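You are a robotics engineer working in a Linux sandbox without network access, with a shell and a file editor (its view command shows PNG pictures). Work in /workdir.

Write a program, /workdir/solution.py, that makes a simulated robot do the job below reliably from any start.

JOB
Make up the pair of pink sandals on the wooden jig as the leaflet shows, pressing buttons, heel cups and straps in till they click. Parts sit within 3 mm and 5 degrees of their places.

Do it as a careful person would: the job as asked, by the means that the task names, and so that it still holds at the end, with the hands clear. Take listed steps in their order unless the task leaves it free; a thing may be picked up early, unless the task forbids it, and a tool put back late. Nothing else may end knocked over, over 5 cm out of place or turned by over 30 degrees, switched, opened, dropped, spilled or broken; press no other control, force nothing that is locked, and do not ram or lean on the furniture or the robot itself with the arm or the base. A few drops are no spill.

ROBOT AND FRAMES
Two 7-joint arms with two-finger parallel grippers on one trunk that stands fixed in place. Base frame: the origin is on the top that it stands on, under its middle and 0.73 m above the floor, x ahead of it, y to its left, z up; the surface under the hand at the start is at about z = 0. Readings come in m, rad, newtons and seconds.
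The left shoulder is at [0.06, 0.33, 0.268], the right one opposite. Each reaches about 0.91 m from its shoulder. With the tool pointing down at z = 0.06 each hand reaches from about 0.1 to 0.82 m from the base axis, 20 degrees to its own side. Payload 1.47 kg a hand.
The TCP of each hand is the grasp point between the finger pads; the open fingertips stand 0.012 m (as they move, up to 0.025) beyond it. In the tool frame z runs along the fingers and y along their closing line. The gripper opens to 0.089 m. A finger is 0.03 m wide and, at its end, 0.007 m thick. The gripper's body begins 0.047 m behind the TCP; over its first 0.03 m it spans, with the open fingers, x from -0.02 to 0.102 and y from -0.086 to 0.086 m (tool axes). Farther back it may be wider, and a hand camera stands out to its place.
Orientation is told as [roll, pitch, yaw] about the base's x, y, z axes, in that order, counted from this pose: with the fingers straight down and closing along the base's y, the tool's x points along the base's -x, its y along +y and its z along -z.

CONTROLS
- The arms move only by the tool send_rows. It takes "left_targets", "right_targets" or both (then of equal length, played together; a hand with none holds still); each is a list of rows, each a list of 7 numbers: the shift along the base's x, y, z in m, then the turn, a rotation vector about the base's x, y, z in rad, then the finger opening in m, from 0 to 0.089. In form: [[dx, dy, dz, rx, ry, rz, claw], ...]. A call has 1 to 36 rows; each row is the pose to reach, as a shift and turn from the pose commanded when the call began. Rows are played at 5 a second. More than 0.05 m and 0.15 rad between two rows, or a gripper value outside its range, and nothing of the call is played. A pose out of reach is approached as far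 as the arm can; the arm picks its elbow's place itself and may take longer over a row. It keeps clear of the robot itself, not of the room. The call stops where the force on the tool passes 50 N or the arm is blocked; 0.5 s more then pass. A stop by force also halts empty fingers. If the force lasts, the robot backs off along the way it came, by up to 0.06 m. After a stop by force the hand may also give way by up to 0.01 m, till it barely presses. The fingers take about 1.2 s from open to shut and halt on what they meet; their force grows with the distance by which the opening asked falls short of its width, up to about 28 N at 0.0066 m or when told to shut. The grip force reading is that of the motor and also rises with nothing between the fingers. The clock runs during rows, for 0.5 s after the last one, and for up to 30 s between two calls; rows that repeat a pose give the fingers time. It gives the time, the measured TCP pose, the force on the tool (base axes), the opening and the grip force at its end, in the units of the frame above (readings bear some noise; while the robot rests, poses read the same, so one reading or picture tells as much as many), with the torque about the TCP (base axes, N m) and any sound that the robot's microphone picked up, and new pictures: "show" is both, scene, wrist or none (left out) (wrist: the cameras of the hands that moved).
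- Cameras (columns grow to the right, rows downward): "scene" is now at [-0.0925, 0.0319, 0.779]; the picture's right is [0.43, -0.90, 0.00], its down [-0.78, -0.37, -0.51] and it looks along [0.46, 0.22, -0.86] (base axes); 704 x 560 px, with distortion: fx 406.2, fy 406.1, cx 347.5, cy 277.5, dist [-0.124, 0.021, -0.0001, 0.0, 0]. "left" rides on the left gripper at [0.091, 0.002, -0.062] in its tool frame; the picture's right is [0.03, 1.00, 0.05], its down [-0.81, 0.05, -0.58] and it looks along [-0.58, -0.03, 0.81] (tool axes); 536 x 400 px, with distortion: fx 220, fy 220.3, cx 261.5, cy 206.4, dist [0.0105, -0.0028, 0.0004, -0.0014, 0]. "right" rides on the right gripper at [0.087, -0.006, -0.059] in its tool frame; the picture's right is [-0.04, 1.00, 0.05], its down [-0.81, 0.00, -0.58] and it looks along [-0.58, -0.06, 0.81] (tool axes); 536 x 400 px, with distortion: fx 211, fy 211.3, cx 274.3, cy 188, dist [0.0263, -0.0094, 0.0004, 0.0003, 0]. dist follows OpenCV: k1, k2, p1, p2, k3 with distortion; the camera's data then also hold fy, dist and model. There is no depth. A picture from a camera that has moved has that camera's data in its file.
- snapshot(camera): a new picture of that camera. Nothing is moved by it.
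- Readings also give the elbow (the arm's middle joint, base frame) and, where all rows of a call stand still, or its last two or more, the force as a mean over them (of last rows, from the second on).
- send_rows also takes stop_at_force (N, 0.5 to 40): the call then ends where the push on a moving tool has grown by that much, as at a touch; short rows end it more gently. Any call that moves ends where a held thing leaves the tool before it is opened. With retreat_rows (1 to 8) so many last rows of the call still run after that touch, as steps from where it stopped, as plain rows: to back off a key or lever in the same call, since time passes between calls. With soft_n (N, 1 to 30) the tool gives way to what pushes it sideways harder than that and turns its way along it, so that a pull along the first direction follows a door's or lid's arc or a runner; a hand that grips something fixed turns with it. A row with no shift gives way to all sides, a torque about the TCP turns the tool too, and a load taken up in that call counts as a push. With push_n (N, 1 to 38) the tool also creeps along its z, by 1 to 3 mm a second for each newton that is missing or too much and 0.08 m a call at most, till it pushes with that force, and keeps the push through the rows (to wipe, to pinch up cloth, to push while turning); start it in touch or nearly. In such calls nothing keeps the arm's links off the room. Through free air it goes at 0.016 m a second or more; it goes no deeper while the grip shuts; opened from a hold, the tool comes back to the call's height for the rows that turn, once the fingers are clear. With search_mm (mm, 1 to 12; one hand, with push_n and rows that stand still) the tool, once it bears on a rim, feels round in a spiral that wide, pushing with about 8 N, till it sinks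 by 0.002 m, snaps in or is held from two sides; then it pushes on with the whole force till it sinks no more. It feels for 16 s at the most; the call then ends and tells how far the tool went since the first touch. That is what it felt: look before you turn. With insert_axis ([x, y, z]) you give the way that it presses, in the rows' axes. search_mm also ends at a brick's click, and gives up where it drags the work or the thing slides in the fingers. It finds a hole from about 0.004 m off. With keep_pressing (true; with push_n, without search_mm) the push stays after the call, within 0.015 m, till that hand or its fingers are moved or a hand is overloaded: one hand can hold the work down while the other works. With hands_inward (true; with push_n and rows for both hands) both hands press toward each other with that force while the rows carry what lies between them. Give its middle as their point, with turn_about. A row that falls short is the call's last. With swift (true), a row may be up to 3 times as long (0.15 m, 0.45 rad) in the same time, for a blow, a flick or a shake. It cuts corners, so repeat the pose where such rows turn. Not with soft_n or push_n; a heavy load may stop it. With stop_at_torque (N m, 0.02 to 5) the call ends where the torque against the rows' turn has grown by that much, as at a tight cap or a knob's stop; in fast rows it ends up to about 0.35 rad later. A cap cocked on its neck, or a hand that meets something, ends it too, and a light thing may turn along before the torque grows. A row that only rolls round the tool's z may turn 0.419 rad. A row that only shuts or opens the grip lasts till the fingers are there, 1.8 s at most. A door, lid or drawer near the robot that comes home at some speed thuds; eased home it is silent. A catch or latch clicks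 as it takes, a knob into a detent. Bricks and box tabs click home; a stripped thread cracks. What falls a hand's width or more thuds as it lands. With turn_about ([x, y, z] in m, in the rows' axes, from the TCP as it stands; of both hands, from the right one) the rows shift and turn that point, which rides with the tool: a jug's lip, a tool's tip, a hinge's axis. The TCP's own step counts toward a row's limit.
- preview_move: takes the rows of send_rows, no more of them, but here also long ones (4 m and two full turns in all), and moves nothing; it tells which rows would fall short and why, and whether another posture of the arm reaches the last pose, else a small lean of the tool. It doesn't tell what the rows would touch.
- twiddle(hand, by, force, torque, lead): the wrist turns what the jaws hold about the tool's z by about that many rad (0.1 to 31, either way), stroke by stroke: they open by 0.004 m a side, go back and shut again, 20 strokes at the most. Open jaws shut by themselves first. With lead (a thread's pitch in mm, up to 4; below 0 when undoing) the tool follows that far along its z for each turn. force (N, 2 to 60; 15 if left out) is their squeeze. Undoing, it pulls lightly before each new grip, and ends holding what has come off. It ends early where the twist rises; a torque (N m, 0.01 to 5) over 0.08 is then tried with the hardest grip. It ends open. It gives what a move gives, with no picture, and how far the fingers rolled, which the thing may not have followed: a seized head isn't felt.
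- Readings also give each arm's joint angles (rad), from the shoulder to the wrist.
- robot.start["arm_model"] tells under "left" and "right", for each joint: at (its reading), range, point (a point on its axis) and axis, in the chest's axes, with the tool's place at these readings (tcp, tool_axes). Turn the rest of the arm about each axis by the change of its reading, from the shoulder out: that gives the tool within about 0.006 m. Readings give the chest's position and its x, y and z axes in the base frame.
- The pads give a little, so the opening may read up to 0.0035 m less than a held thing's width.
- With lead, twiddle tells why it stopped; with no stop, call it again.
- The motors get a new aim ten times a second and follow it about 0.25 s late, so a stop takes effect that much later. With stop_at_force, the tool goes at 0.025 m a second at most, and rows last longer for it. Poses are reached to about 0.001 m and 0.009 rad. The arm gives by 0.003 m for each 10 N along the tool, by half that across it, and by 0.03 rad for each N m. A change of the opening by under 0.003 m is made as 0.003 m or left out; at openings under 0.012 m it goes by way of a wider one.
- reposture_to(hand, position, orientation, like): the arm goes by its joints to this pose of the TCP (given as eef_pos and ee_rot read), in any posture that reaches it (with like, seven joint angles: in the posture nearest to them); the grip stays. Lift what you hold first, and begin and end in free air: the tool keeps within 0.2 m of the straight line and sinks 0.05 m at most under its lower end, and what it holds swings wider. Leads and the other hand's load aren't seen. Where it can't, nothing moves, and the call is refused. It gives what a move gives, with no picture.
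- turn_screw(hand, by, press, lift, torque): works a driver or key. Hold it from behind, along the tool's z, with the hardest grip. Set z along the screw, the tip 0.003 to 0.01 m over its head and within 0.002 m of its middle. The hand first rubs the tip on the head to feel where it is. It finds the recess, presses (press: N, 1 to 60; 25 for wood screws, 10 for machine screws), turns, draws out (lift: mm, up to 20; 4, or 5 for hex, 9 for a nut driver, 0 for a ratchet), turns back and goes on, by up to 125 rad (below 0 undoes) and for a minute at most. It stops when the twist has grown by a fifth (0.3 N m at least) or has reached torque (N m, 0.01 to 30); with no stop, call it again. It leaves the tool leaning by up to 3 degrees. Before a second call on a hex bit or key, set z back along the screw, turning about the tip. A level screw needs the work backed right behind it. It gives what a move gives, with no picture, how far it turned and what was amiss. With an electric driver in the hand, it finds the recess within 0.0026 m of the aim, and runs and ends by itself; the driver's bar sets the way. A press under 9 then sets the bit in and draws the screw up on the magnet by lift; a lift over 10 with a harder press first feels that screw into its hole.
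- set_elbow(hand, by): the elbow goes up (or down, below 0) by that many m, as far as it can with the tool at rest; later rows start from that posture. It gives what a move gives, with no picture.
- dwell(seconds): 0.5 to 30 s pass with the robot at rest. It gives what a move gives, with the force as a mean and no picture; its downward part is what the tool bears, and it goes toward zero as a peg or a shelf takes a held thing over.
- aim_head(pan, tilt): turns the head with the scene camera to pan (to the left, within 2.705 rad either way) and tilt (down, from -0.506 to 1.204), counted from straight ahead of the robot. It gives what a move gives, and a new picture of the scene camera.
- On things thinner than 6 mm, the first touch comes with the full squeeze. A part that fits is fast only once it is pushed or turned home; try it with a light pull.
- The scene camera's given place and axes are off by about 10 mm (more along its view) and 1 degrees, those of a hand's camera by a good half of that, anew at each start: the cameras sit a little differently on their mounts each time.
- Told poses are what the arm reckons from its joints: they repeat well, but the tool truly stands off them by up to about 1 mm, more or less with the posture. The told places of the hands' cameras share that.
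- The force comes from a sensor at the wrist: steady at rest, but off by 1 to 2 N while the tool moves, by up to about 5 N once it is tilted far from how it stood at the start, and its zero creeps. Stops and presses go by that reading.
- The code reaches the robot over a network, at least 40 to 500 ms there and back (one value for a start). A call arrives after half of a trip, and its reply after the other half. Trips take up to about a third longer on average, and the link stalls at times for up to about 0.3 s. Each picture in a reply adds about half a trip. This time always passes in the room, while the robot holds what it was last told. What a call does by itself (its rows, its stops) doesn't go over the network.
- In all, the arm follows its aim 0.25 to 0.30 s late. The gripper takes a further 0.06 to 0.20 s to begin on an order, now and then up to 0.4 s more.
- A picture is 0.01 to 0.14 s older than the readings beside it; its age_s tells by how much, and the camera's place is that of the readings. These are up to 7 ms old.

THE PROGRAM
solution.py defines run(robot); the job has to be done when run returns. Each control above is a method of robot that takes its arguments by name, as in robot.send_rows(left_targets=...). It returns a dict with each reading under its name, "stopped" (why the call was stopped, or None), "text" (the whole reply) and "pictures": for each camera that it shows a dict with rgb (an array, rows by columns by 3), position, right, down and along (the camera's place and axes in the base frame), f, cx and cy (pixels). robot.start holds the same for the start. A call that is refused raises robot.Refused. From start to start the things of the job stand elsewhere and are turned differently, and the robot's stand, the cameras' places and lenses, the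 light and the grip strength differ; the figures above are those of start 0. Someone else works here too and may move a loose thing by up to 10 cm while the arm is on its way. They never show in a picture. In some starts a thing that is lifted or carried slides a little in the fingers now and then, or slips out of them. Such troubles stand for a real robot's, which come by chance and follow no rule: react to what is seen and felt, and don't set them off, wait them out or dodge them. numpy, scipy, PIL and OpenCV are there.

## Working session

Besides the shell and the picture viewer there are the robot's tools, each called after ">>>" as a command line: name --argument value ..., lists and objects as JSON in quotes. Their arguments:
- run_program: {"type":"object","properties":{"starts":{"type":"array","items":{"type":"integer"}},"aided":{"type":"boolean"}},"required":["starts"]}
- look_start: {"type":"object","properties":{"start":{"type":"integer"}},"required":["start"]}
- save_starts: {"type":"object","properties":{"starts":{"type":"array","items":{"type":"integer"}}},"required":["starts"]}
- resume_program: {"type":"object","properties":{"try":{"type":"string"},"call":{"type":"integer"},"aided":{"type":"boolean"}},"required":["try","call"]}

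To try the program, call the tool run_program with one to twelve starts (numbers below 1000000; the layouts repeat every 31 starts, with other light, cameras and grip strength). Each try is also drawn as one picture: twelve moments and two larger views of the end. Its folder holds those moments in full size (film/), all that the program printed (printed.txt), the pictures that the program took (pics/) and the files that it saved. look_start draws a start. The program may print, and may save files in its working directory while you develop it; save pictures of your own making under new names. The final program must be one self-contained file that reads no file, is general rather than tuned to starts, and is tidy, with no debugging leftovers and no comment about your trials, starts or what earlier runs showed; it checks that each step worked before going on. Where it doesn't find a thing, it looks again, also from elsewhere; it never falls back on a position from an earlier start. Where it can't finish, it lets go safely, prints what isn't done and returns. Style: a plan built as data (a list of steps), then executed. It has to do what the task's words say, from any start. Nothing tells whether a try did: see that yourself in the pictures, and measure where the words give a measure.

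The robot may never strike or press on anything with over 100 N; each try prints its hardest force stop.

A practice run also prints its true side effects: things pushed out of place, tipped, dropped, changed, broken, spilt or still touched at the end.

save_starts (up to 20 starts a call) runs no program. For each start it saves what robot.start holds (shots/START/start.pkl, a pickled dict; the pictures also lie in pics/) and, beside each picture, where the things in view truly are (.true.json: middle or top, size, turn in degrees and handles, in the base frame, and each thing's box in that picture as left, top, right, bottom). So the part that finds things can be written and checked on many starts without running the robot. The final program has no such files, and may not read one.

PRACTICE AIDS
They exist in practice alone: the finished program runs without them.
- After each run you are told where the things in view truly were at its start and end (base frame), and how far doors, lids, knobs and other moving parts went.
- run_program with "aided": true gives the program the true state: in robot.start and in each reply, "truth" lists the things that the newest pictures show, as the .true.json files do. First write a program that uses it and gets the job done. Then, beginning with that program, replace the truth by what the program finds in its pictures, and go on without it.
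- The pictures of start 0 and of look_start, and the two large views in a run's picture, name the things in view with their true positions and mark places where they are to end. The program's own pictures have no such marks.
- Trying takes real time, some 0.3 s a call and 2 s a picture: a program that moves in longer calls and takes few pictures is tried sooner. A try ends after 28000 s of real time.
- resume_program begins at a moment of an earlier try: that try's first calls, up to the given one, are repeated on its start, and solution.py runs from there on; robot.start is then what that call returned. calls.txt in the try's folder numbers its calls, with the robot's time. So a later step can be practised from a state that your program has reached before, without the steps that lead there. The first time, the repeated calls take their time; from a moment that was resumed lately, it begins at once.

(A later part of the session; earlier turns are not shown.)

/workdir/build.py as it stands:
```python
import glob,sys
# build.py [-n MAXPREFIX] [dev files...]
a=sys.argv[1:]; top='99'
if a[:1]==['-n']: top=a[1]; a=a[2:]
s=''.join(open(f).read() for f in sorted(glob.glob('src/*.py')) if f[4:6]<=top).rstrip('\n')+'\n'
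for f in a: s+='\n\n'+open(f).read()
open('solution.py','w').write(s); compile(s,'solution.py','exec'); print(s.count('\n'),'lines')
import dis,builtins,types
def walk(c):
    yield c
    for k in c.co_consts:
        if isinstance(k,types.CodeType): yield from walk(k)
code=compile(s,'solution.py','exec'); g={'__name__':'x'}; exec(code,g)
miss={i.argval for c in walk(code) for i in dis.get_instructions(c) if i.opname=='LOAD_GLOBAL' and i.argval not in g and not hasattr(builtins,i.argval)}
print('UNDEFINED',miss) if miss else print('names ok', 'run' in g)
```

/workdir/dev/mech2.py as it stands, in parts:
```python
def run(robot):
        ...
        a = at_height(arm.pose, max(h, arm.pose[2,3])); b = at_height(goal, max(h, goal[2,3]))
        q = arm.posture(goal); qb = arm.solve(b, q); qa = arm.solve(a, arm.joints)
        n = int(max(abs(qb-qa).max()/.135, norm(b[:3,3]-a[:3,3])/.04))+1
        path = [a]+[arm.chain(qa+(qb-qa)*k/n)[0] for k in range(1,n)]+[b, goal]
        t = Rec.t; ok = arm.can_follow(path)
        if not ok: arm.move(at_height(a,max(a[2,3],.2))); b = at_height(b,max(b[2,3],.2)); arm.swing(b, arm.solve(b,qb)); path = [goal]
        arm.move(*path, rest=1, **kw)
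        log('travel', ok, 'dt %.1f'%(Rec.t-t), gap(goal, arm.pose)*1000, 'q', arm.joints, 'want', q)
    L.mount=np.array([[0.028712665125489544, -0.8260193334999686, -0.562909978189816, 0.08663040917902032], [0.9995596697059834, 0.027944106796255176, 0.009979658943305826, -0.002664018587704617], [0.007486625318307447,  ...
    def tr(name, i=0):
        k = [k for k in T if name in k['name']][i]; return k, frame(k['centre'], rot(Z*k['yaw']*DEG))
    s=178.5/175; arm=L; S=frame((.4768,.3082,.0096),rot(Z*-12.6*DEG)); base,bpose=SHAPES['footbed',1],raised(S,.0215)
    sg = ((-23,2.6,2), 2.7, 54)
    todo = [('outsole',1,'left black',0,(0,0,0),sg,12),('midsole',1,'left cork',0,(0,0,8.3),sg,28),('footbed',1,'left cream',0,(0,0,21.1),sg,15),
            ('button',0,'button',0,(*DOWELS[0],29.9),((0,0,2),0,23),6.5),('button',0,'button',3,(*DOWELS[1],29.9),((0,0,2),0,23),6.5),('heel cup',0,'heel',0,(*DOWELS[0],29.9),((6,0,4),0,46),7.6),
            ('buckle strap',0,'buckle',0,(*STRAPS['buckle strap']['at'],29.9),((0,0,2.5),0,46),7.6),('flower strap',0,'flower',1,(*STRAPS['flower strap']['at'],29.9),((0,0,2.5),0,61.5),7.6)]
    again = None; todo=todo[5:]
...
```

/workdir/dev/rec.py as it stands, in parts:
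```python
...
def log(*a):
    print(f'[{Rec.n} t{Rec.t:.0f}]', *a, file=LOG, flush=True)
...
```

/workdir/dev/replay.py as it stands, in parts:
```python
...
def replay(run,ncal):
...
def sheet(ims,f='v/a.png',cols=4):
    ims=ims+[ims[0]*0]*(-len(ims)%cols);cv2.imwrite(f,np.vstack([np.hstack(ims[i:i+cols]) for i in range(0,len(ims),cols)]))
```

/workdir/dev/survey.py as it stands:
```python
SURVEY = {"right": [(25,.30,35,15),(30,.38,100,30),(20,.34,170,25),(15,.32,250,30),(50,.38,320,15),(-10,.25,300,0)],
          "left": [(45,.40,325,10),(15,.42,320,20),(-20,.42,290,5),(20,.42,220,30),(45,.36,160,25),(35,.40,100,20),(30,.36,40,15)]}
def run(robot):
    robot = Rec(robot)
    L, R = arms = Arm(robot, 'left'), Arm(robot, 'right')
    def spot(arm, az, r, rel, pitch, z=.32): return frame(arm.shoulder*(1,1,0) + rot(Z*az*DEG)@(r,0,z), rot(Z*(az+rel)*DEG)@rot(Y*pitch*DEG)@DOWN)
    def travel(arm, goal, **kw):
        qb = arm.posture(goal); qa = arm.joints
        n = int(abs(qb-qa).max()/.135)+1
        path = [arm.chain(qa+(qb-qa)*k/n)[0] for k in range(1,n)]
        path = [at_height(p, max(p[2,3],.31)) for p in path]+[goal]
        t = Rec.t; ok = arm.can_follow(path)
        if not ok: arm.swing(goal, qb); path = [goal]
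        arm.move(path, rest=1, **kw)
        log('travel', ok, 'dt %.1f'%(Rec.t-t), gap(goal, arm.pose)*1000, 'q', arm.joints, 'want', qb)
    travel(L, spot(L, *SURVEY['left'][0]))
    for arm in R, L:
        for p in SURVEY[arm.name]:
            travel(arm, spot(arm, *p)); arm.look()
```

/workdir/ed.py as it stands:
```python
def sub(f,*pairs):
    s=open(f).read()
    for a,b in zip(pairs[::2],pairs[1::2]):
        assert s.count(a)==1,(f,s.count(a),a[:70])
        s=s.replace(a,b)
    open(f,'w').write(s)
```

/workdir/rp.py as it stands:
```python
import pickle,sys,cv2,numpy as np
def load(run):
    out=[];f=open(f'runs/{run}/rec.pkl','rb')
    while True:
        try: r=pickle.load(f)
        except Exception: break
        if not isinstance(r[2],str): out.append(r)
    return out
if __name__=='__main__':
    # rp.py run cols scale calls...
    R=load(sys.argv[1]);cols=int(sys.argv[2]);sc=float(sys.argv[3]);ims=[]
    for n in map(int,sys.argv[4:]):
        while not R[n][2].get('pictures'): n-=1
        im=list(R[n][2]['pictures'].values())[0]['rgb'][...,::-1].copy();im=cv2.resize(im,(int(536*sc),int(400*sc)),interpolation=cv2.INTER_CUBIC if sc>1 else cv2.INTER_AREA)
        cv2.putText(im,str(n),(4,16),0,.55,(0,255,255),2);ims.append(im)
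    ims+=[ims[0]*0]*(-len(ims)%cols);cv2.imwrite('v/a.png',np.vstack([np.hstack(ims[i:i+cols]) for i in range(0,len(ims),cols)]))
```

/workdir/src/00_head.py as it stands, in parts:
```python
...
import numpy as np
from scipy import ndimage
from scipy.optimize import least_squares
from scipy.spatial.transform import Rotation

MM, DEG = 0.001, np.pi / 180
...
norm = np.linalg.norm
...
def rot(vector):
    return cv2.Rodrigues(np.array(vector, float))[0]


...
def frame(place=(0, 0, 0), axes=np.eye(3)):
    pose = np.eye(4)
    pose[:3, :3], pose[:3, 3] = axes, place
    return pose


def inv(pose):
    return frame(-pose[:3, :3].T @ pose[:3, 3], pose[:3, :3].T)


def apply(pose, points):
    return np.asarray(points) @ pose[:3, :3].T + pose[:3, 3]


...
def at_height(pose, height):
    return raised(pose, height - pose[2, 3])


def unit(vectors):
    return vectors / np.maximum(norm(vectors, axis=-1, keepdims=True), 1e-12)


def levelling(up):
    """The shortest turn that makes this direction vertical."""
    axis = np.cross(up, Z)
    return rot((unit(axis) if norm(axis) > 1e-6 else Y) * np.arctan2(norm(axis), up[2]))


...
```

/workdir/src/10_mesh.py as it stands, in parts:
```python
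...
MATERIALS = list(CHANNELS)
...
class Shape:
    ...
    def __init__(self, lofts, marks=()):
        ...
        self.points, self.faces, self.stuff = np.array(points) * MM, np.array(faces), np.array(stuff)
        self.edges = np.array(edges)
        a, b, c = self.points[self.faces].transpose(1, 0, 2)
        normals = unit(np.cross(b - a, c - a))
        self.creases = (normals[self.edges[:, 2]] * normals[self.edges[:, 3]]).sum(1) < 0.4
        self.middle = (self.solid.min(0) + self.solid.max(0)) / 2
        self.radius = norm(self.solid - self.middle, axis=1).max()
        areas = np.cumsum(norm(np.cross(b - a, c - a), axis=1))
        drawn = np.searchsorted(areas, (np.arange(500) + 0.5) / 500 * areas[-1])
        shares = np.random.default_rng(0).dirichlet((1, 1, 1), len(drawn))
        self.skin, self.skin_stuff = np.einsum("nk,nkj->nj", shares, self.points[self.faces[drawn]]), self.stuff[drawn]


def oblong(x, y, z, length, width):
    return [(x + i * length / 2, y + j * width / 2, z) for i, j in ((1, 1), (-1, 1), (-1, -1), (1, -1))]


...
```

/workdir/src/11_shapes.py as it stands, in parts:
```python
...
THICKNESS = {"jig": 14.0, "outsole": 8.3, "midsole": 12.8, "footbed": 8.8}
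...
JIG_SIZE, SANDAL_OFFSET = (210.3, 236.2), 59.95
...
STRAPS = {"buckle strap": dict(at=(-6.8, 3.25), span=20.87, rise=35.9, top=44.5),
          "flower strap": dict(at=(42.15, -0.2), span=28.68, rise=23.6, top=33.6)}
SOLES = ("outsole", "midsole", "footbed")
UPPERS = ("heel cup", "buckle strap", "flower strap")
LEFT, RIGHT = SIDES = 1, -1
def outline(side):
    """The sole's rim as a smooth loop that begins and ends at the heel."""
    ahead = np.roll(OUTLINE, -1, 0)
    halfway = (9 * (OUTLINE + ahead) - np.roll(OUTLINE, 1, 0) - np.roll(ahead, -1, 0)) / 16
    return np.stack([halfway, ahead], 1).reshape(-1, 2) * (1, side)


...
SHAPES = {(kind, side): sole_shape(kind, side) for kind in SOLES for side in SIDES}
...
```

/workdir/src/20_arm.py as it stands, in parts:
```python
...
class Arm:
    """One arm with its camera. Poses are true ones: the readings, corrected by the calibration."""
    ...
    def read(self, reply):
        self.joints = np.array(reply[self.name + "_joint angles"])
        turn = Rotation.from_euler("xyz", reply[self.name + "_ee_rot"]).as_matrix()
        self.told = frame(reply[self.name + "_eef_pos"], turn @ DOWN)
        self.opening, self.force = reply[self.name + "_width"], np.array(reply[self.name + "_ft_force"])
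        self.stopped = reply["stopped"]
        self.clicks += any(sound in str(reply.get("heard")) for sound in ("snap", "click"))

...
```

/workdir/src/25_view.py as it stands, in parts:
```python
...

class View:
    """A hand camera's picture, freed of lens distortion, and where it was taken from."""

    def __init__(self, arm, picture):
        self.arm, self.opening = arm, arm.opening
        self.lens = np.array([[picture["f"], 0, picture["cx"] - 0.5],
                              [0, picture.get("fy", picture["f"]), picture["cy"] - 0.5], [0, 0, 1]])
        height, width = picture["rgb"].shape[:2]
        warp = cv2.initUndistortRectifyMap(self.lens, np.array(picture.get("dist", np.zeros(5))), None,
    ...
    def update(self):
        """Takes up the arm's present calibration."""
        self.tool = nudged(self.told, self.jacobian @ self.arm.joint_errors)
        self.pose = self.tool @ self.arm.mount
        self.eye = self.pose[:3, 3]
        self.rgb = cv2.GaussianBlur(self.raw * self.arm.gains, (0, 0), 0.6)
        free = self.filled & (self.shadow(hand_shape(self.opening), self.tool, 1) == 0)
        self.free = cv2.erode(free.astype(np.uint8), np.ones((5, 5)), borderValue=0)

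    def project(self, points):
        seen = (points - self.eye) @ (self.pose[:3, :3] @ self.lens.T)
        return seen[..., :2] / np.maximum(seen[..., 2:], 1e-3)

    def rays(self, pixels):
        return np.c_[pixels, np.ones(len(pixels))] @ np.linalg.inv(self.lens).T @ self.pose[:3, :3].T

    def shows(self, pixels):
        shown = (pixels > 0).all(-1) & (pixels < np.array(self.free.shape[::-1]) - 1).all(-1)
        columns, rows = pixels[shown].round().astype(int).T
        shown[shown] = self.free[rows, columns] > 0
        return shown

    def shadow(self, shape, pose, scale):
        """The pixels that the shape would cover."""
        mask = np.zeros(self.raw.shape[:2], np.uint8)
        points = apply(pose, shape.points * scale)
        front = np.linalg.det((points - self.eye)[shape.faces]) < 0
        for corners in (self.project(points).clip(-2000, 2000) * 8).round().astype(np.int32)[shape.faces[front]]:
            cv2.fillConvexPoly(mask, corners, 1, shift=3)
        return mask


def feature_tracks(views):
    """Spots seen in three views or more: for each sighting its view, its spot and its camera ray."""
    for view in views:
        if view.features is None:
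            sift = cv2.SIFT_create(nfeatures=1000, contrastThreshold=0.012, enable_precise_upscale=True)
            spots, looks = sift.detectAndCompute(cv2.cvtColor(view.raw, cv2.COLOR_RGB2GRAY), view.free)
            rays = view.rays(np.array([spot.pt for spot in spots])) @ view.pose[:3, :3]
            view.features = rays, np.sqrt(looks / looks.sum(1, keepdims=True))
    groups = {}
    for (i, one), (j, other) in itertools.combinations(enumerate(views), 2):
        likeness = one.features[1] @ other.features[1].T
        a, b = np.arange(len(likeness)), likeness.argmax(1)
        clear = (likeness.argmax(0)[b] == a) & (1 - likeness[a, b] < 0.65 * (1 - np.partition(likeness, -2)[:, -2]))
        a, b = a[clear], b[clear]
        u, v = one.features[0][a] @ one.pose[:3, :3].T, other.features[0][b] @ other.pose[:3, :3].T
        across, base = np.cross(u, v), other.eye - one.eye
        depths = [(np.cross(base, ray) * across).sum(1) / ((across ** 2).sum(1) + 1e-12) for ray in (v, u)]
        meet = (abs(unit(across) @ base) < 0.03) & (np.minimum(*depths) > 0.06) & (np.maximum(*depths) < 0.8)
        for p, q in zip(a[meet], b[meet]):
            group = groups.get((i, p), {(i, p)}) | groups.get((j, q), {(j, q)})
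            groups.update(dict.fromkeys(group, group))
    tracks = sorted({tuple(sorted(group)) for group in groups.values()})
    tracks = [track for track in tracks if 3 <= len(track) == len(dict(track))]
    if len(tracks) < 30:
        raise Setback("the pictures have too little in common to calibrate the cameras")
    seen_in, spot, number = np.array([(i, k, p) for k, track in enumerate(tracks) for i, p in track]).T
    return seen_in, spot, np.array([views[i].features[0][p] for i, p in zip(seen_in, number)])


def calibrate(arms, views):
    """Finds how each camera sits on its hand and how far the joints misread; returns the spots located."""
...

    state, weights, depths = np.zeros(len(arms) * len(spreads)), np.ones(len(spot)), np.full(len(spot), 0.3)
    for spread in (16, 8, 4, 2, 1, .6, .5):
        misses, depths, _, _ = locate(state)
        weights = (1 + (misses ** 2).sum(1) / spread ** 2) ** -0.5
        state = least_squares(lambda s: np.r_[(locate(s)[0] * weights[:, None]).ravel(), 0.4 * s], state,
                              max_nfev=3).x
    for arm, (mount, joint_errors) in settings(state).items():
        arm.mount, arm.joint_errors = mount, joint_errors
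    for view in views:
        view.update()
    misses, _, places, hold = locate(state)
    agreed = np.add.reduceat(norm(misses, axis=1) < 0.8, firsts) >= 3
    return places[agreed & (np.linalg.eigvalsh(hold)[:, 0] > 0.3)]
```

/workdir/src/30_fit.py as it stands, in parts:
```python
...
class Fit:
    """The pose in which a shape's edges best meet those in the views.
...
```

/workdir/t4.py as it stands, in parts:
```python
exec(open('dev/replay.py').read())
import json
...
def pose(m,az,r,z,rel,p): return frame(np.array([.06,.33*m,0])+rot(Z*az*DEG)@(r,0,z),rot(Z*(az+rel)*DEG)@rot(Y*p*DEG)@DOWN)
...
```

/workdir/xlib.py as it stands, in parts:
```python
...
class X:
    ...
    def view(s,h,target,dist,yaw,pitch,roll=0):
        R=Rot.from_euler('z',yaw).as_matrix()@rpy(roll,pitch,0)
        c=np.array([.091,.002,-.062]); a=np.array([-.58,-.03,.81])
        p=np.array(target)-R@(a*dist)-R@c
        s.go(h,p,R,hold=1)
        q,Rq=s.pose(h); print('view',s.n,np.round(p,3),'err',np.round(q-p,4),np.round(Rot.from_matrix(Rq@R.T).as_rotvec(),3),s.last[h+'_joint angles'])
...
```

```bash
cd /workdir; grep -h -v "True dt [1-4]\." runs/013_*/log.txt | cut -c1-220 | head -20; cat > t5.py <<'EOF'
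exec(open('dev/replay.py').read())
ims=[]
for st in (34,39,43,56,57,61):
    R,arms,V,cloud=replay(f'013_start{st}',13);V=list(V.values())
    zs=cloud[:,2];lv=np.arange(-.03,.03,.0005);h=[np.exp(-((zs-l)/.001)**2).sum() for l in lv]
    T=V[0].truth;z0=min(t['foot_top_z'][0] for v in V for t in v.truth if 'sole' in t['name'])
    print(st,len(cloud),z0,[(round(lv[i]*1000,1),int(h[i])) for i in range(1,len(h)-1) if h[i-1]<h[i]>h[i+1] and h[i]>5])
    gx,gy=np.meshgrid(np.arange(1.0,-.1,-.003),np.arange(1.05,-.65,-.003),indexing='ij');P=np.stack([gx,gy,gx*0+z0+.005],-1)
    acc=0;W=1e-9
    for v in V:
        u=v.project(P).astype(np.float32);w=cv2.remap(v.free,u,None,cv2.INTER_NEAREST)*(unit(v.eye-P)[...,2]**6)*((P-v.eye)@v.pose[:3,2]>.05)
        acc=acc+cv2.remap(v.rgb,u,None,cv2.INTER_LINEAR)*w[...,None];W=W+w[...,None]
    ims.append((acc/W).clip(0,255).astype(np.uint8)[...,::-1])
sheet(ims,cols=2)
EOF
OMP_NUM_THREADS=1 python t5.py
```

```text
[5 t11] travel True dt 9.0 [ 0.02  0.11  0.4   0.37 -5.78 -1.5 ] q [ 0.2  -0.43  0.27  2.16 -0.04  1.62  2.53] want [ 0.55 -0.42 -0.    2.16 -0.13  1.63  2.64]
[5 t11] travel True dt 8.9 [-0.51 -0.93  0.3  -0.11  3.41 -0.58] q [ 0.2  -0.44  0.27  2.16 -0.04  1.61  2.53] want [ 0.55 -0.42 -0.    2.16 -0.13  1.63  2.64]
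[3 t10] travel True dt 10.5 [-0.86 -0.04 -1.   -1.68 -1.79 -1.12] q [-0.37 -0.15 -0.33  1.91 -0.14  1.53  2.64] want [-0.72 -0.15 -0.01  1.91 -0.09  1.52  2.6 ]
[6 t19] travel True dt 8.8 [-0.41  0.8  -0.6  -4.74 -0.63 -6.03] q [ 0.01 -0.47  0.41  2.16  0.02  1.62  2.45] want [ 0.55 -0.42 -0.    2.16 -0.13  1.63  2.64]
[3 t11] travel True dt 11.3 [-0.22 -0.43 -0.1   0.26 -1.44 -1.47] q [-0.35 -0.15 -0.35  1.91 -0.14  1.53  2.64] want [-0.72 -0.15 -0.01  1.91 -0.09  1.52  2.6 ]
[6 t21] travel True dt 9.9 [-0.54  0.12  0.    2.19 -4.61  0.98] q [ 0.36 -0.41  0.15  2.15 -0.08  1.63  2.58] want [ 0.55 -0.42 -0.    2.16 -0.13  1.63  2.64]
[5 t12] travel True dt 9.7 [-1.01 -0.41  0.1   1.91 -1.1   0.2 ] q [ 0.11 -0.45  0.34  2.16 -0.01  1.62  2.5 ] want [ 0.55 -0.42 -0.    2.16 -0.13  1.63  2.64]
[5 t12] travel True dt 10.2 [-0.31 -0.01  0.    4.8   3.92 -1.36] q [ 0.43 -0.42  0.09  2.16 -0.1   1.62  2.61] want [ 0.55 -0.42 -0.    2.16 -0.13  1.63  2.64]
[17 t30] travel True dt 5.4 [-0.14 -0.2  -0.1   2.29 -1.83 -5.99] q [ 2.36 -0.71 -1.16  1.9  -0.4   1.68 -2.  ] want [ 0.77 -0.16  0.01  1.93  0.15  1.59 -2.55]
34 416 -0.003 [(np.float64(6.0), 15), (np.float64(11.5), 43), (np.float64(17.5), 5)]
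39 295 0.0 [(np.float64(1.0), 12), (np.float64(8.5), 8), (np.float64(12.0), 21), (np.float64(15.0), 51)]
43 315 -0.009 [(np.float64(-7.5), 21), (np.float64(-2.5), 8), (np.float64(1.0), 17), (np.float64(4.0), 52), (np.float64(11.0), 6)]
56 386 -0.009 [(np.float64(-9.5), 9), (np.float64(-1.0), 28), (np.float64(2.5), 95), (np.float64(23.0), 6)]
57 463 -0.003 [(np.float64(7.0), 20), (np.float64(12.0), 29)]
61 324 -0.009 [(np.float64(-8.0), 7), (np.float64(-3.0), 8), (np.float64(5.0), 43), (np.float64(7.5), 33), (np.float64(10.0), 15)]
```

View /workdir/v/a.png

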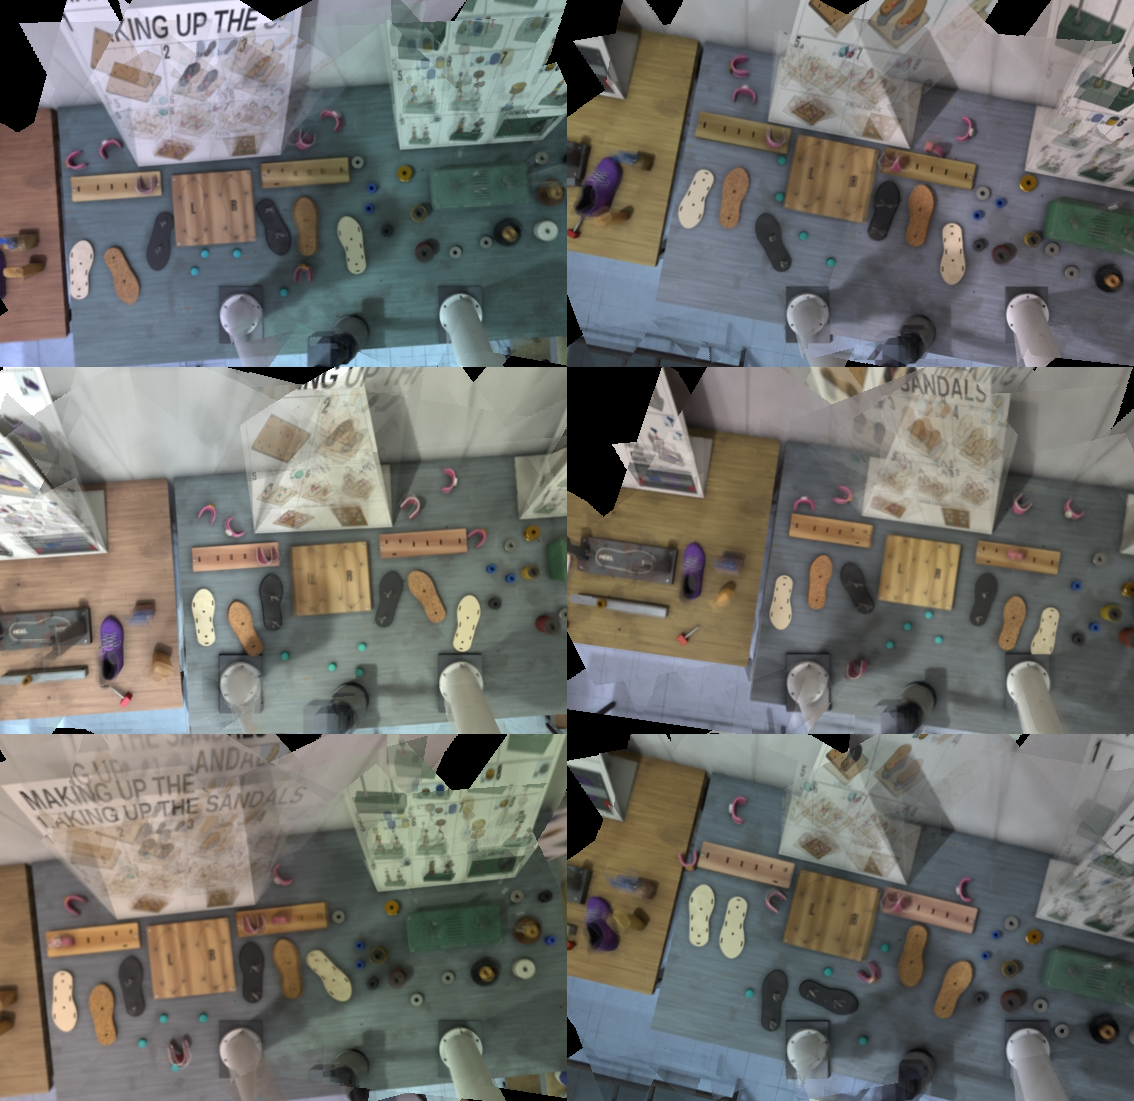

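```bash
cd /workdir && python - <<'EOF'
from ed import sub
sub('src/25_view.py','''    def shadow(self, shape''','''    def sample(self, image, points):
        """What an image of this view holds at a grid of points, and which of them it shows."""
        pixels = self.project(points).clip(-9, 9999).astype(np.float32)
        shown = cv2.remap(self.free, pixels, None, cv2.INTER_NEAREST) > 0
        return cv2.remap(image, pixels, None, cv2.INTER_LINEAR), shown & ((points - self.eye) @ self.pose[:3, 2] > 0.03)

    def shadow(self, shape''',
'''        self.rgb = cv2.GaussianBlur(self.raw * self.arm.gains, (0, 0), 0.6)
''','''        self.rgb = cv2.GaussianBlur(self.raw * self.arm.gains, (0, 0), 0.6)
''',
'''def feature_tracks(views):''','''def grid(low, high, step, height):
    """Level points from the low corner to the high one; x runs along the first index."""
    x, y = np.meshgrid(*(np.arange(low[k], high[k], step) for k in (0, 1)), indexing="ij")
    return np.stack([x, y, np.full_like(x, height)], -1)


def balance_colours(arm, views):
    """Sets the camera's gains so that the bench top in front of the robot comes out a middle grey."""
    samples = [view.sample(view.raw, grid((0.05, -0.3), (0.5, 0.3), 0.005, 0)) for view in views if view.arm is arm]
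    levels = np.log(np.vstack([colours[shown] for colours, shown in samples]) + 1.0)
    hues = levels - levels.mean(1, keepdims=True)
    hue = np.median(hues, 0)
    for _ in range(5):
        hue = hues[np.argsort(norm(hues - hue, axis=1))[:len(hues) // 3]].mean(0)
    arm.gains = (100 / np.exp(hue + np.median(levels))).astype(np.float32)


def feature_tracks(views):''',
'''        arm.mount, arm.joint_errors = mount, joint_errors
''','''        arm.mount, arm.joint_errors = mount, joint_errors
        balance_colours(arm, views)
''')
EOF
cat > dev/data.py <<'EOF'
exec(open('dev/replay.py').read())
import os
def survey(run,n=13):
    """views, calibrated (cached calibration)"""
    R=load(run)
    class Rb: start=R[0][2]
    arms={k:Arm(Rb,k) for k in('left','right')};V=[];T={}
    for i,(name,kw,r) in enumerate(R):
        if 't' in r:
            for a in arms.values(): a.read(r)
        for t in r.get('truth') or []: T.setdefault((t['name'],tuple(np.round(t['centre'],2))),t)
        if name=='snapshot' and kw['camera'] in arms:
            V.append(View(arms[kw['camera']],r['pictures'][kw['camera']]));V[-1].n=i
            if len(V)==n: break
    f=f'runs/{run}/cal{n}.pkl'
    if not os.path.exists(f):
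        cloud=calibrate(list(arms.values()),V);pickle.dump((cloud,[(a.mount,a.joint_errors) for a in arms.values()]),open(f,'wb'))
    cloud,S=pickle.load(open(f,'rb'))
    for a,s in zip(arms.values(),S): a.mount,a.joint_errors=s;balance_colours(a,V)
    for v in V: v.update()
    return list(arms.values()),V,cloud,[t for t in T.values() if 'leaflet' not in t['name']]
RUNS=[f'013_start{s}' for s in (34,39,43,56,57,61)]
EOF
cat > t5.py <<'EOF'
exec(open('dev/data.py').read())
ims=[]
for run in RUNS:
    arms,V,cloud,T=survey(run);print(run,[a.gains for a in arms],len(T))
    im=np.full((360,380,3),255,np.uint8)
    for v in V:
        c=v.rgb[v.free>0];l=np.log(c+10);a=l[:,0]-l[:,1];b=l[:,2]-l[:,1]
        im[(140-b*200).astype(int).clip(0,359),(180+a*200).astype(int).clip(0,379)]=c.clip(0,255)[:,::-1]
    for k in np.arange(-1,1.1,.2): 
        cv2.line(im,(int(180+k*200),0),(int(180+k*200),359),(0,0,0) if abs(k)<.01 else (200,200,200));cv2.line(im,(0,int(140-k*200)),(379,int(140-k*200)),(0,0,0) if abs(k)<.01 else (200,200,200))
    ims.append(im)
    for t in T:
        if 'button' in t['name']:
            o=[]
            for v in V:
                c,s=v.sample(v.rgb,np.array([[t['centre']]]))
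                if s[0,0]: l=np.log(c[0,0]+10);o.append((l[0]-l[1],l[2]-l[1],c[0,0,1]))
            print(' btn',len(o),np.median(o,0),end='')
    print()
sheet(ims,cols=3)
EOF
OMP_NUM_THREADS=1 python t5.py
```

```text
013_start34 [array([1.64, 1.45, 1.28], dtype=float32), array([1.53, 1.15, 1.15], dtype=float32)] 22
 btn 7 [ -0.65   0.01 205.72] btn 6 [ -0.64   0.02 130.68] btn 7 [ -0.73   0.01 201.12] btn 6 [ -0.59   0.01 215.63]
013_start39 [array([1.41, 1.31, 1.19], dtype=float32), array([1.06, 1.07, 0.97], dtype=float32)] 16
 btn 8 [ -0.83  -0.12 132.27] btn 7 [ -0.8   -0.12 136.76] btn 6 [ -0.82  -0.11 167.61] btn 7 [ -0.81  -0.11 170.89]
013_start43 [array([1.03, 0.94, 0.92], dtype=float32), array([0.93, 0.86, 0.92], dtype=float32)] 16
 btn 8 [ -0.69  -0.09 112.32] btn 6 [ -0.56  -0.06 163.46] btn 6 [ -0.62  -0.06 167.49] btn 6 [ -0.64  -0.09 101.5 ]
013_start56 [array([1.27, 1.22, 1.17], dtype=float32), array([1.09, 1.04, 1.06], dtype=float32)] 16
 btn 4 [ -0.65  -0.01 125.62] btn 5 [ -0.62  -0.   178.83] btn 5 [ -0.6   -0.02 124.78] btn 5 [ -0.56  -0.01 175.45]
013_start57 [array([1.41, 1.45, 1.43], dtype=float32), array([1.31, 1.14, 1.25], dtype=float32)] 20
 btn 3 [ -0.19  -0.03 224.02] btn 6 [ -0.7   -0.04 224.15] btn 5 [ -0.66  -0.04 230.57] btn 6 [ -0.81  -0.05 205.21]
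013_start61 [array([1.67, 1.44, 1.39], dtype=float32), array([1.3 , 1.2 , 1.12], dtype=float32)] 17
 btn 9 [ -0.8   -0.08 120.12] btn 6 [ -0.74  -0.05 197.57] btn 8 [ -0.94  -0.05 174.73] btn 7 [ -0.64  -0.07 134.57]
```

View /workdir/v/a.png

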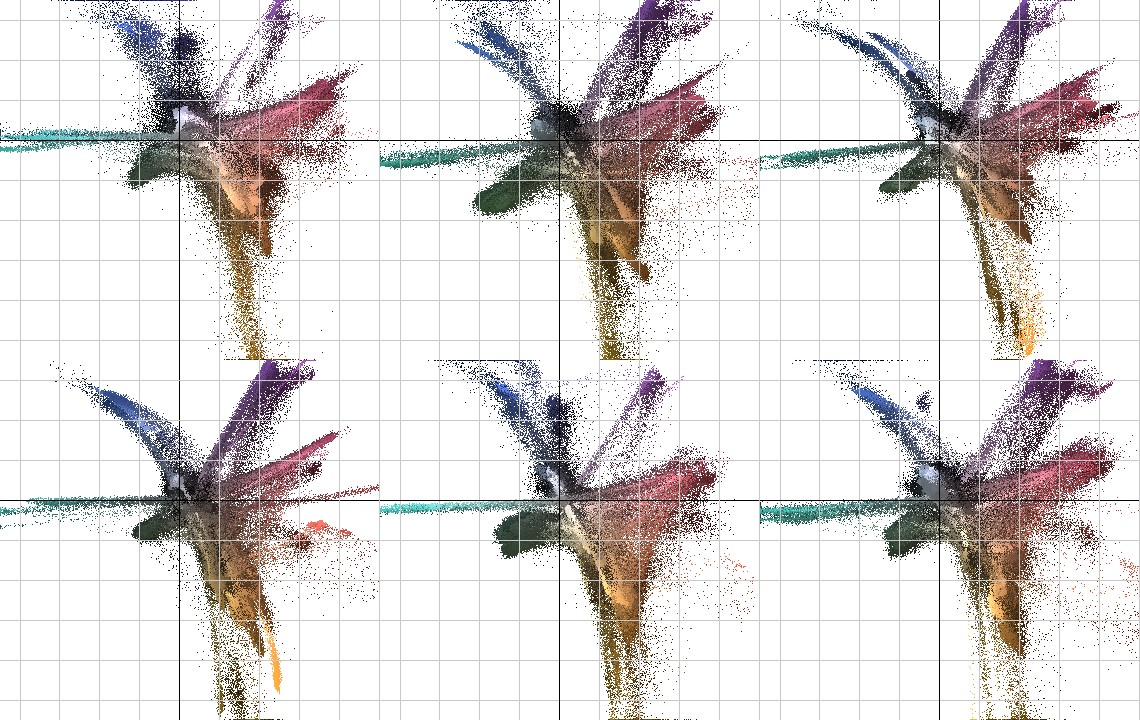

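```bash
cd /workdir && python - <<'EOF'
from ed import sub
sub('src/00_head.py','from scipy import ndimage\n','from scipy import fft, ndimage\n','from scipy.spatial.transform','from scipy.spatial import KDTree\nfrom scipy.spatial.transform')
sub('src/10_mesh.py','''        drawn = np.searchsorted(areas, (np.arange(500) + 0.5) / 500 * areas[-1])
''','''        drawn = np.searchsorted(areas, np.linspace(0, areas[-1], 1000)[1:-1])
''','''        self.skin, self.skin_stuff = np.einsum("nk,nkj->nj", shares, self.points[self.faces[drawn]]), self.stuff[drawn]
''','''        self.skin = np.einsum("nk,nkj->nj", shares, self.points[self.faces[drawn]])
        self.skin_stuff, self.skin_normals = self.stuff[drawn], normals[drawn]
''')
s=open('src/25_view.py').read()
a=s.index('    def sample(self');b=s.index('    def shadow(self')
s=s[:a]+'''    def flatten(self, image, grid, height=0):
        """An image of this view laid onto a grid, and how well the view shows each cell."""
        plane = grid.pose @ frame(Z * height)
        warp = self.lens @ (inv(self.pose) @ plane)[:3, [1, 0, 3]] * (grid.step, grid.step, 1)
        return [cv2.warpPerspective(layer, warp, grid.size[::-1], flags=cv2.INTER_LINEAR | cv2.WARP_INVERSE_MAP)
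                for layer in (image, self.steepness)]

    def tint(self, material):
        """For each pixel, from 0 to 1, how surely it has the material's colour."""
        red, green, blue = np.log(self.rgb + 10).transpose(2, 0, 1)
        red, blue = red - green, blue - green
        if material == "pink":
            return ((np.minimum(red + blue, 3 * (red - blue)) - 0.2) / 0.3).clip(0, 1)
        return ((-red - abs(blue + 0.03) - 0.17) / 0.2).clip(0, 1)

'''+s[b:]
a=s.index('def grid(low');b=s.index('def balance_colours')
s=s[:a]+s[b:]
s=s.replace('''class View:''','''class Grid:
    """Square cells between two corners in the xy plane of a pose; x runs along the first index."""

    def __init__(self, low, high, step, pose=np.eye(4)):
        self.pose, self.step = pose @ frame((*low, 0)), step
        self.size = tuple(round((b - a) / step) for a, b in zip(low, high))

    def places(self, cells):
        return cells * self.step @ self.pose[:3, :2].T + self.pose[:3, 3]

    def cells(self, places):
        cells = (places - self.pose[:3, 3]) @ self.pose[:3, :2] / self.step + 0.5
        return cells.astype(np.int32).clip(0, np.subtract(self.size, 1))


class View:''')
s=s.replace('''        self.free = cv2.erode(free.astype(np.uint8), np.ones((5, 5)), borderValue=0)
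''','''        self.free = cv2.erode(free.astype(np.uint8), np.ones((5, 5)), borderValue=0)
        pixels = np.indices(free.shape)[::-1, 2::4, 2::4]
        steepness = -unit(self.rays(pixels.reshape(2, -1).T))[:, 2].reshape(pixels.shape[1:]).astype(np.float32)
        self.steepness = (cv2.resize(steepness, free.shape[::-1]) - 0.3).clip(0) * self.free
''')
s=s.replace('''    samples = [view.sample(view.raw, grid((0.05, -0.3), (0.5, 0.3), 0.005, 0)) for view in views if view.arm is arm]
    levels = np.log(np.vstack([colours[shown] for colours, shown in samples]) + 1.0)''','''    samples = [view.flatten(view.raw, Grid((0.05, -0.3), (0.5, 0.3), 0.005)) for view in views if view.arm is arm]
    levels = np.log(np.vstack([colours[weight > 0] for colours, weight in samples]) + 1.0)''')
open('src/25_view.py','w').write(s)
EOF
cat > src/40_find.py <<'EOF'
# ---------------------------------------------------------------- finding the jig and the parts

SURE = 0.5  # a fit with this score shows that the thing is there

# The ways in which each kind of part comes to rest: its own direction that then points up.
RESTS = {"button": [Z, X, -Z], "heel cup": [Z, X, unit((-0.44, 0, -0.9))]}
RESTS.update({kind: [Z] for kind in SOLES}, **{kind: [Z, X, -Z] for kind in STRAPS})


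class Part:
    """The jig or a part of the kit, and where it was last seen. Once fitted, a part has its seat."""

    def __init__(self, kind, side, fit):
        self.kind, self.side, self.shape = kind, side, SHAPES[kind, side]
        self.pose, self.scale, self.score = fit.pose, fit.scale, fit.score
        self.evidence = (fit.score - 0.35) * fit.count
        self.seat = None

    @property
    def middle(self):
        return apply(self.pose, self.shape.middle * self.scale)

    @property
    def skin(self):
        return apply(self.pose, self.shape.skin * self.scale)

    @property
    def triangles(self):
        return apply(self.pose, self.shape.points * self.scale)[self.shape.faces]


def best_views(views, place, count):
    """The views that show the place from nearest and steepest."""
    views = [view for view in views if view.shows(view.project(place + 0.03 * np.array([X, -X, Y, -Y]))).sum() > 2]
    return sorted(views, key=lambda view: norm(view.eye - place) ** 2 / (view.eye - place)[2])[:count]


def edge_field(views, grid, height):
    """The direction of the edge that the views show in each cell, as a complex number of twice its angle."""
    total, weights = 0, 1e-4
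    for view in views:
        colours, weight = view.flatten(view.rgb, grid, height)
        along_x, along_y = np.gradient(cv2.GaussianBlur(np.log(colours + 10), (0, 0), 0.7), axis=(0, 1))
        field = ((along_x + 1j * along_y) ** 2).sum(2)
        weight = cv2.erode(weight, np.ones((5, 5))) ** 3
        total, weights = total + weight * field / (abs(field) + 0.01), weights + weight
    return ndimage.gaussian_filter(total / weights, 0.8)


def outline_matches(field, grid, loops, count):
    """The best places for any of the closed loops in a field of edges, as level poses."""
    spectrum, best, yaws = fft.fft2(field), np.zeros(grid.size), np.zeros(grid.size)
    for loop, yaw in itertools.product(loops, np.arange(0, 360, 4) * DEG):
        points = loop @ (1, 1j) * np.exp(1j * yaw) / grid.step
        along = np.roll(points, 1) - np.roll(points, -1)
        stencil = np.zeros(grid.size, np.complex64)
        np.add.at(stencil, (points.real.round().astype(int), points.imag.round().astype(int)), -along / along.conj())
        score = fft.ifft2(spectrum * fft.fft2(stencil).conj()).real / len(points)
        yaws[score > best] = yaw
        best = np.maximum(best, score)
    peaks = np.argwhere((best == ndimage.maximum_filter(best, 15)) & (best > 0.2))
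    peaks = sorted(peaks, key=lambda cell: -best[*cell])[:count]
    return [frame(grid.places(cell), rot(Z * yaws[*cell])) for cell in peaks]


def find_jig(views, low, high, spots):
    """The jig, whose size and height are those of the kit and the bench; or None."""
    levels = np.arange(-0.01, 0.035, MM)
    top = levels[np.exp(-((spots[:, 2:] - levels) / 0.002) ** 2).sum(0).argmax()]
    corners = np.array(oblong(0, 0, 0, *JIG_SIZE))[:, :2] * MM
    rim = np.vstack(np.linspace(corners, np.roll(corners, -1, 0), 30, endpoint=False, axis=1))
    grid, sizes, found = Grid(low, high, 0.003), (0.91, 0.97, 1.03, 1.09), []
    for pose in outline_matches(edge_field(views, grid, top), grid, [rim * size for size in sizes], 3):
        near = best_views(views, pose[:3, 3], 5)
        for size, yaw in itertools.product(sizes, (0, np.pi)):
            guess = at_height(pose, top - THICKNESS["jig"] * MM) @ frame(axes=rot(Z * yaw))
            fit = Fit(near, SHAPES["jig", 0], guess, size, (.005, .005, .004, 0, 0, .03, .03), (6, 4, 3, 2, 1.5))
            found.append(Part("jig", 0, fit))
        jig = max(found, key=lambda part: part.score)
        if jig.score > SURE:
            return jig
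    return None


def sole_kind(views, pose):
    """Which layer a sole at this pose is, by its colour."""
    samples = [view.flatten(view.rgb, Grid((-0.06, -0.015), (0.06, 0.015), 0.003, pose)) for view in views]
    red, green, blue = np.median(np.vstack([colours[weight > 0] for colours, weight in samples]), 0)
    return "outsole" if red < 90 and red < 1.4 * blue else "midsole" if red > 1.25 * green else "footbed"


def find_soles(views, low, high, jig, known):
    """The soles between two corners, other than those that are known."""
    grid, top = Grid(low, high, 0.003), jig.pose[2, 3] + 0.01
    loops, found = [outline(side) * MM * jig.scale for side in SIDES], []
    for pose in outline_matches(edge_field(views, grid, top), grid, loops, 12):
        pose, near = at_height(pose, top), best_views(views, pose[:3, 3], 4)
        if not near or any(part.kind in SOLES and norm(part.middle - pose[:3, 3]) < 0.012 for part in known):
            continue
        kind, tries = sole_kind(near, pose), []
        for side, yaw in itertools.product(SIDES, (0, np.pi)):
            guess = pose @ frame(-Z * THICKNESS[kind] * MM, rot(Z * yaw))
            slack = (.005, .005, .005, .03, .03, .05, 0)
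            tries.append(Part(kind, side, Fit(near, SHAPES[kind, side], guess, jig.scale, slack)))
        found.append(max(tries, key=lambda part: part.score))
    return found


def coloured_points(views, material, low, high, table):
    """The places over the bench where the views agree in showing the material's colour."""
    grid, tints, points = Grid(low, high, 0.003), [view.tint(material) for view in views], []
    for height in table + np.arange(0.002, 0.09, 0.004):
        tint, weight = np.array([view.flatten(*pair, height) for view, *pair in zip(views, tints, [grid] * 99)]).swapaxes(0, 1)
        agreed = ((tint * weight).sum(0) > 0.6 * weight.sum(0)) & (((tint > 0.4) & (weight > 0)).sum(0) > 1)
        points.append(grid.places(np.argwhere(agreed)) + Z * height)
    return np.vstack(points)


class Blob:
    """A spot of colour, as the views show it on small screens set square to their lines of sight."""
    STEP, CELLS = 0.003, 48

    def __init__(self, views, material, centre):
        self.material, self.centre, self.views, self.screens = material, centre, [], []
        corner = np.full(2, self.STEP * self.CELLS / 2)
        for view in best_views(views, centre, 6):
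            axes = levelling(unit(centre - view.eye)).T
            tint, weight = view.flatten(view.tint(material), Grid(-corner, corner, self.STEP, frame(centre, axes)))
            if tint[18:-18, 18:-18].sum() > 10:
                self.views.append(view)
                self.screens.append((axes, fft.rfft2((tint - 0.4) * (weight > 0))))

    def poses(self, shape, scale, turns, count):
        """Those poses with any of the turns in which the shape's coloured side best covers the spot."""
        coloured = shape.skin_stuff == MATERIALS.index(self.material)
        points, normals = (shape.skin[coloured] - shape.middle) * scale / self.STEP, shape.skin_normals[coloured]
        shifts, scores = np.argwhere(np.ones((17, 17, 13))) - (8, 8, 6), 0
        for axes, spectrum in self.screens:
            turn, point = np.nonzero(axes[:, 2] @ turns @ normals.T < 0)
            rows, columns = ((axes.T @ turns)[:, :2] @ points.T)[turn, :, point].round().astype(int).T
            stencils = np.zeros((len(turns), self.CELLS, self.CELLS), np.float32)
            stencils[turn, rows, columns] = 1
            rows, columns = (shifts @ axes[:, :2] + self.CELLS / 2).round().astype(int).T
            scores += fft.irfft2(spectrum * fft.rfft2(stencils).conj())[:, rows, columns]
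        merit, poses = scores.max(1), []
        for _ in range(count):
            turn, shift = turns[merit.argmax()], shifts[scores[merit.argmax()].argmax()] * self.STEP
            poses.append(frame(self.centre + shift - turn @ shape.middle * scale, turn))
            merit[(turns * turn).sum((1, 2)) > 2.5] = -np.inf
        return poses

    def identify(self, scale, known):
        """The part that best explains the spot: one at rest, or else one that leans any way."""
        tries = []
        screens = [part.triangles for part in known if norm(part.middle - self.centre) < 0.12]
        for leaning in (False, True):
            for kind in UPPERS if self.material == "pink" else ("button",):
                turns = [rot(Z * yaw) @ levelling(up) for up in RESTS[kind] for yaw in np.arange(0, 360, 10) * DEG]
                turns = Rotation.random(1500, 0).as_matrix() if leaning else np.array(turns)
                slack = (.004, .004, .004) + (.2 if leaning else .04,) * 2 + (.2, 0)
                tries += [Part(kind, 0, Fit(self.views, SHAPES[kind, 0], pose, scale, slack, (5, 4, 3, 2, 1.5), screens))
                          for pose in self.poses(SHAPES[kind, 0], scale, turns, 3)]
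            best = max(tries, key=lambda part: part.evidence)
            if best.score > SURE + 0.1:
                break
        return best


def find_small_parts(views, material, low, high, jig, known):
    """The parts of one colour between two corners, other than those that are known."""
    points, found = coloured_points(views, material, low, high, jig.pose[2, 3]), []
    for _ in range(12):
        skins = [part.skin for part in known + found if MATERIALS.index(material) in part.shape.stuff and part.score > SURE]
        points = points[KDTree(np.vstack(skins)).query(points)[0] > 0.008] if skins else points
        crowd = max(KDTree(points).query_ball_point(points[::5], 0.03), key=len, default=[])
        if len(crowd) < 20:
            break
        blob = Blob(views, material, points[crowd].mean(0))
        points = np.delete(points, crowd, 0)
        if blob.views:
            found.append(blob.identify(jig.scale, known))
            found[-1].n = len(crowd), len(blob.views)
    return found


EOF
cat > t5.py <<'EOF'
exec(open('dev/data.py').read())
for run in sys.argv[1:] or RUNS:
    arms,V,cloud,T=survey(run,13 if run>'013' else 12);lo,hi=(-.1,-.65),(.98,1.078)
    t=time.time();jig=find_jig(V,lo,hi,cloud);so=[t for t in T if 'sole' in t['name']][0]
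    print(run,'jig %.2f'%jig.score,jig.pose[:3,3]*1000,'%.1f'%(jig.scale*175),so['size'][0],so['foot_top_z'][0],'%.1fs'%(time.time()-t))
    for f in (lambda:find_soles(V,lo,hi,jig,[]),lambda:find_small_parts(V,'pink',lo,hi,jig,[]),lambda:find_small_parts(V,'teal',lo,hi,jig,[])):
        t=time.time();P=f();print('  %.1fs'%(time.time()-t),end=' ')
        for p in P:
            k=min(T,key=lambda k:norm(k['centre']-p.middle));d=norm(k['centre']-p.middle)*1000
            ok=p.kind in k['name'] and ['','left','right'][p.side] in k['name']
            print(p.kind[:3]+('' if ok and d<5 else '?' if d>30 else '!'),'%.2f'%p.score,'%.0f'%d,getattr(p,'n',''),end=' |')
        print()
EOF
OMP_NUM_THREADS=1 python t5.py
```

```text
013_start34 jig 0.78 [377.52 412.29  -1.98] 174.9 0.175 -0.003 1.4s
  1.6s foo 0.80 0  |foo 0.61 2  |mid 0.77 0  |out 0.73 1  |mid 0.67 2  |out 0.73 1  |out? 0.24 311  |mid? 0.29 108  |mid? 0.29 73  |mid? 0.31 104  |mid? 0.27 48  |mid? 0.26 105  |
  12.1s hee 0.69 2 (1696, 5) |buc 0.65 4 (1447, 5) |flo 0.65 4 (1141, 6) |flo 0.67 2 (989, 5) |buc 0.66 1 (759, 5) |buc! 0.51 13 (748, 6) |hee 0.72 4 (616, 4) |hee 0.60 2 (445, 6) |flo! 0.57 11 (429, 6) |flo! 0.65 6 (385, 5) |flo! 0.33 13 (244, 6) |flo? 0.24 126 (158, 6) |
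  2.6s but 0.79 2 (430, 6) |but 0.58 2 (423, 6) |but 0.66 1 (422, 5) |but 0.60 1 (300, 5) |
013_start39 jig 0.86 [463.8  260.38   2.72] 182.0 0.183 0.0 1.2s
  1.5s out 0.72 2  |foo 0.87 2  |foo 0.88 2  |mid 0.72 2  |mid 0.94 2  |out 0.85 2  |foo? 0.16 299  |out? 0.37 273  |out? 0.25 291  |out? 0.34 478  |foo? 0.22 71  |mid? 0.34 49  |
  7.3s buc 0.75 3 (1461, 3) |hee 0.71 3 (1197, 6) |flo 0.74 4 (1139, 5) |buc 0.68 3 (946, 6) |buc! 0.43 18 (910, 3) |flo 0.67 3 (646, 6) |hee 0.70 4 (602, 5) |flo? 0.29 377 (586, 2) |flo! 0.65 11 (517, 5) |flo? 0.21 268 (262, 5) |buc 0.67 4 (253, 5) |flo? 0.30 347 (226, 2) |
  2.7s but 0.81 4 (558, 6) |but 0.90 3 (536, 6) |but 0.64 1 (478, 6) |but 0.58 0 (452, 6) |but? 0.23 37 (26, 6) |but? 0.26 33 (25, 5) |
013_start43 jig 0.72 [366.85  57.8   -8.52] 169.8 0.17 -0.009 1.2s
  1.4s foo 0.88 1  |foo 0.89 2  |mid 0.97 1  |out 0.75 1  |mid 0.78 2  |out 0.87 2  |mid? 0.15 285  |mid? 0.34 47  |foo? 0.30 441  |out? 0.27 422  |mid? 0.30 98  |mid? 0.33 119  |
  8.6s hee 0.72 2 (1250, 6) |hee? 0.35 232 (1123, 4) |buc 0.70 3 (1031, 6) |buc 0.73 2 (1014, 6) |flo 0.70 2 (956, 6) |flo? 0.38 333 (891, 3) |hee 0.72 2 (761, 6) |buc? 0.27 202 (685, 4) |flo 0.68 3 (633, 6) |flo? 0.33 310 (552, 3) |flo! 0.49 14 (456, 5) |hee 0.72 2 (274, 6) |
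  1.7s but 0.73 2 (376, 5) |but 0.83 3 (306, 5) |but 0.67 2 (301, 6) |but 0.79 4 (220, 6) |
013_start56 jig 0.65 [385.4   -7.27  -9.79] 162.9 0.162 -0.009 1.2s
  1.5s foo 0.82 1  |mid 0.75 1  |out 0.74 1  |mid 0.91 1  |foo 0.69 1  |mid? 0.12 281  |out 0.80 1  |foo? 0.21 419  |foo? 0.22 392  |mid? 0.29 84  |mid? 0.28 105  |mid? 0.33 56  |
  11.3s hee 0.60 1 (1163, 2) |flo 0.67 1 (943, 6) |hee 0.61 1 (710, 5) |flo 0.64 1 (662, 5) |buc 0.53 1 (661, 6) |buc? 0.31 307 (557, 5) |buc 0.58 1 (552, 6) |buc? 0.37 234 (536, 3) |hee! 0.35 26 (341, 2) |flo? 0.24 332 (256, 5) |hee! 0.51 9 (229, 5) |flo? 0.21 493 (202, 2) |
  2.1s but 0.87 2 (355, 4) |but 0.78 2 (336, 5) |but 0.63 2 (297, 4) |but 0.63 1 (282, 5) |
013_start57 jig 0.73 [329.47 478.53  -2.36] 180.8 0.18 -0.003 1.2s
  1.4s foo 0.75 1  |foo 0.62 1  |out 0.76 3  |out 0.74 2  |mid 0.74 1  |mid 0.66 2  |mid? 0.31 61  |foo? 0.14 252  |out? 0.24 61  |mid? 0.32 39  |mid? 0.31 44  |mid? 0.37 134  |
  14.8s buc 0.62 3 (1230, 6) |hee 0.54 4 (962, 3) |buc 0.44 2 (814, 6) |flo 0.52 2 (685, 5) |hee! 0.43 17 (495, 3) |buc! 0.39 21 (465, 6) |hee 0.56 3 (459, 6) |flo 0.58 2 (442, 6) |flo! 0.38 27 (191, 5) |flo? 0.29 161 (164, 5) |buc! 0.33 18 (163, 6) |flo? 0.27 250 (105, 2) |
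  2.7s but 0.62 1 (531, 6) |but 0.64 2 (519, 5) |but 0.86 4 (479, 4) |but! 0.66 8 (278, 3) |but! 0.47 28 (34, 3) |but! 0.25 29 (20, 4) |but? 0.32 31 (20, 5) |
013_start61 jig 0.85 [455.46 258.38  -6.93] 183.3 0.184 -0.009 1.4s
  1.5s foo 0.88 3  |mid 0.90 1  |foo 0.94 2  |mid 0.76 1  |out 0.78 2  |out 0.81 2  |mid? 0.26 93  |out? 0.26 245  |out? 0.28 277  |out? 0.27 291  |foo? 0.13 172  |foo? 0.15 88  |
  10.0s hee 0.61 2 (1346, 6) |flo 0.71 4 (1125, 4) |flo? 0.21 256 (1058, 5) |buc 0.66 3 (975, 6) |buc 0.59 4 (873, 5) |flo 0.68 2 (828, 6) |flo! 0.61 10 (711, 5) |hee 0.75 3 (517, 6) |flo? 0.25 384 (474, 3) |flo? 0.18 247 (388, 5) |hee 0.61 2 (361, 6) |flo? 0.36 102 (260, 6) |
  1.7s but 0.61 1 (479, 5) |but 0.61 2 (478, 6) |but 0.62 1 (396, 5) |but 0.64 1 (291, 6) |
```

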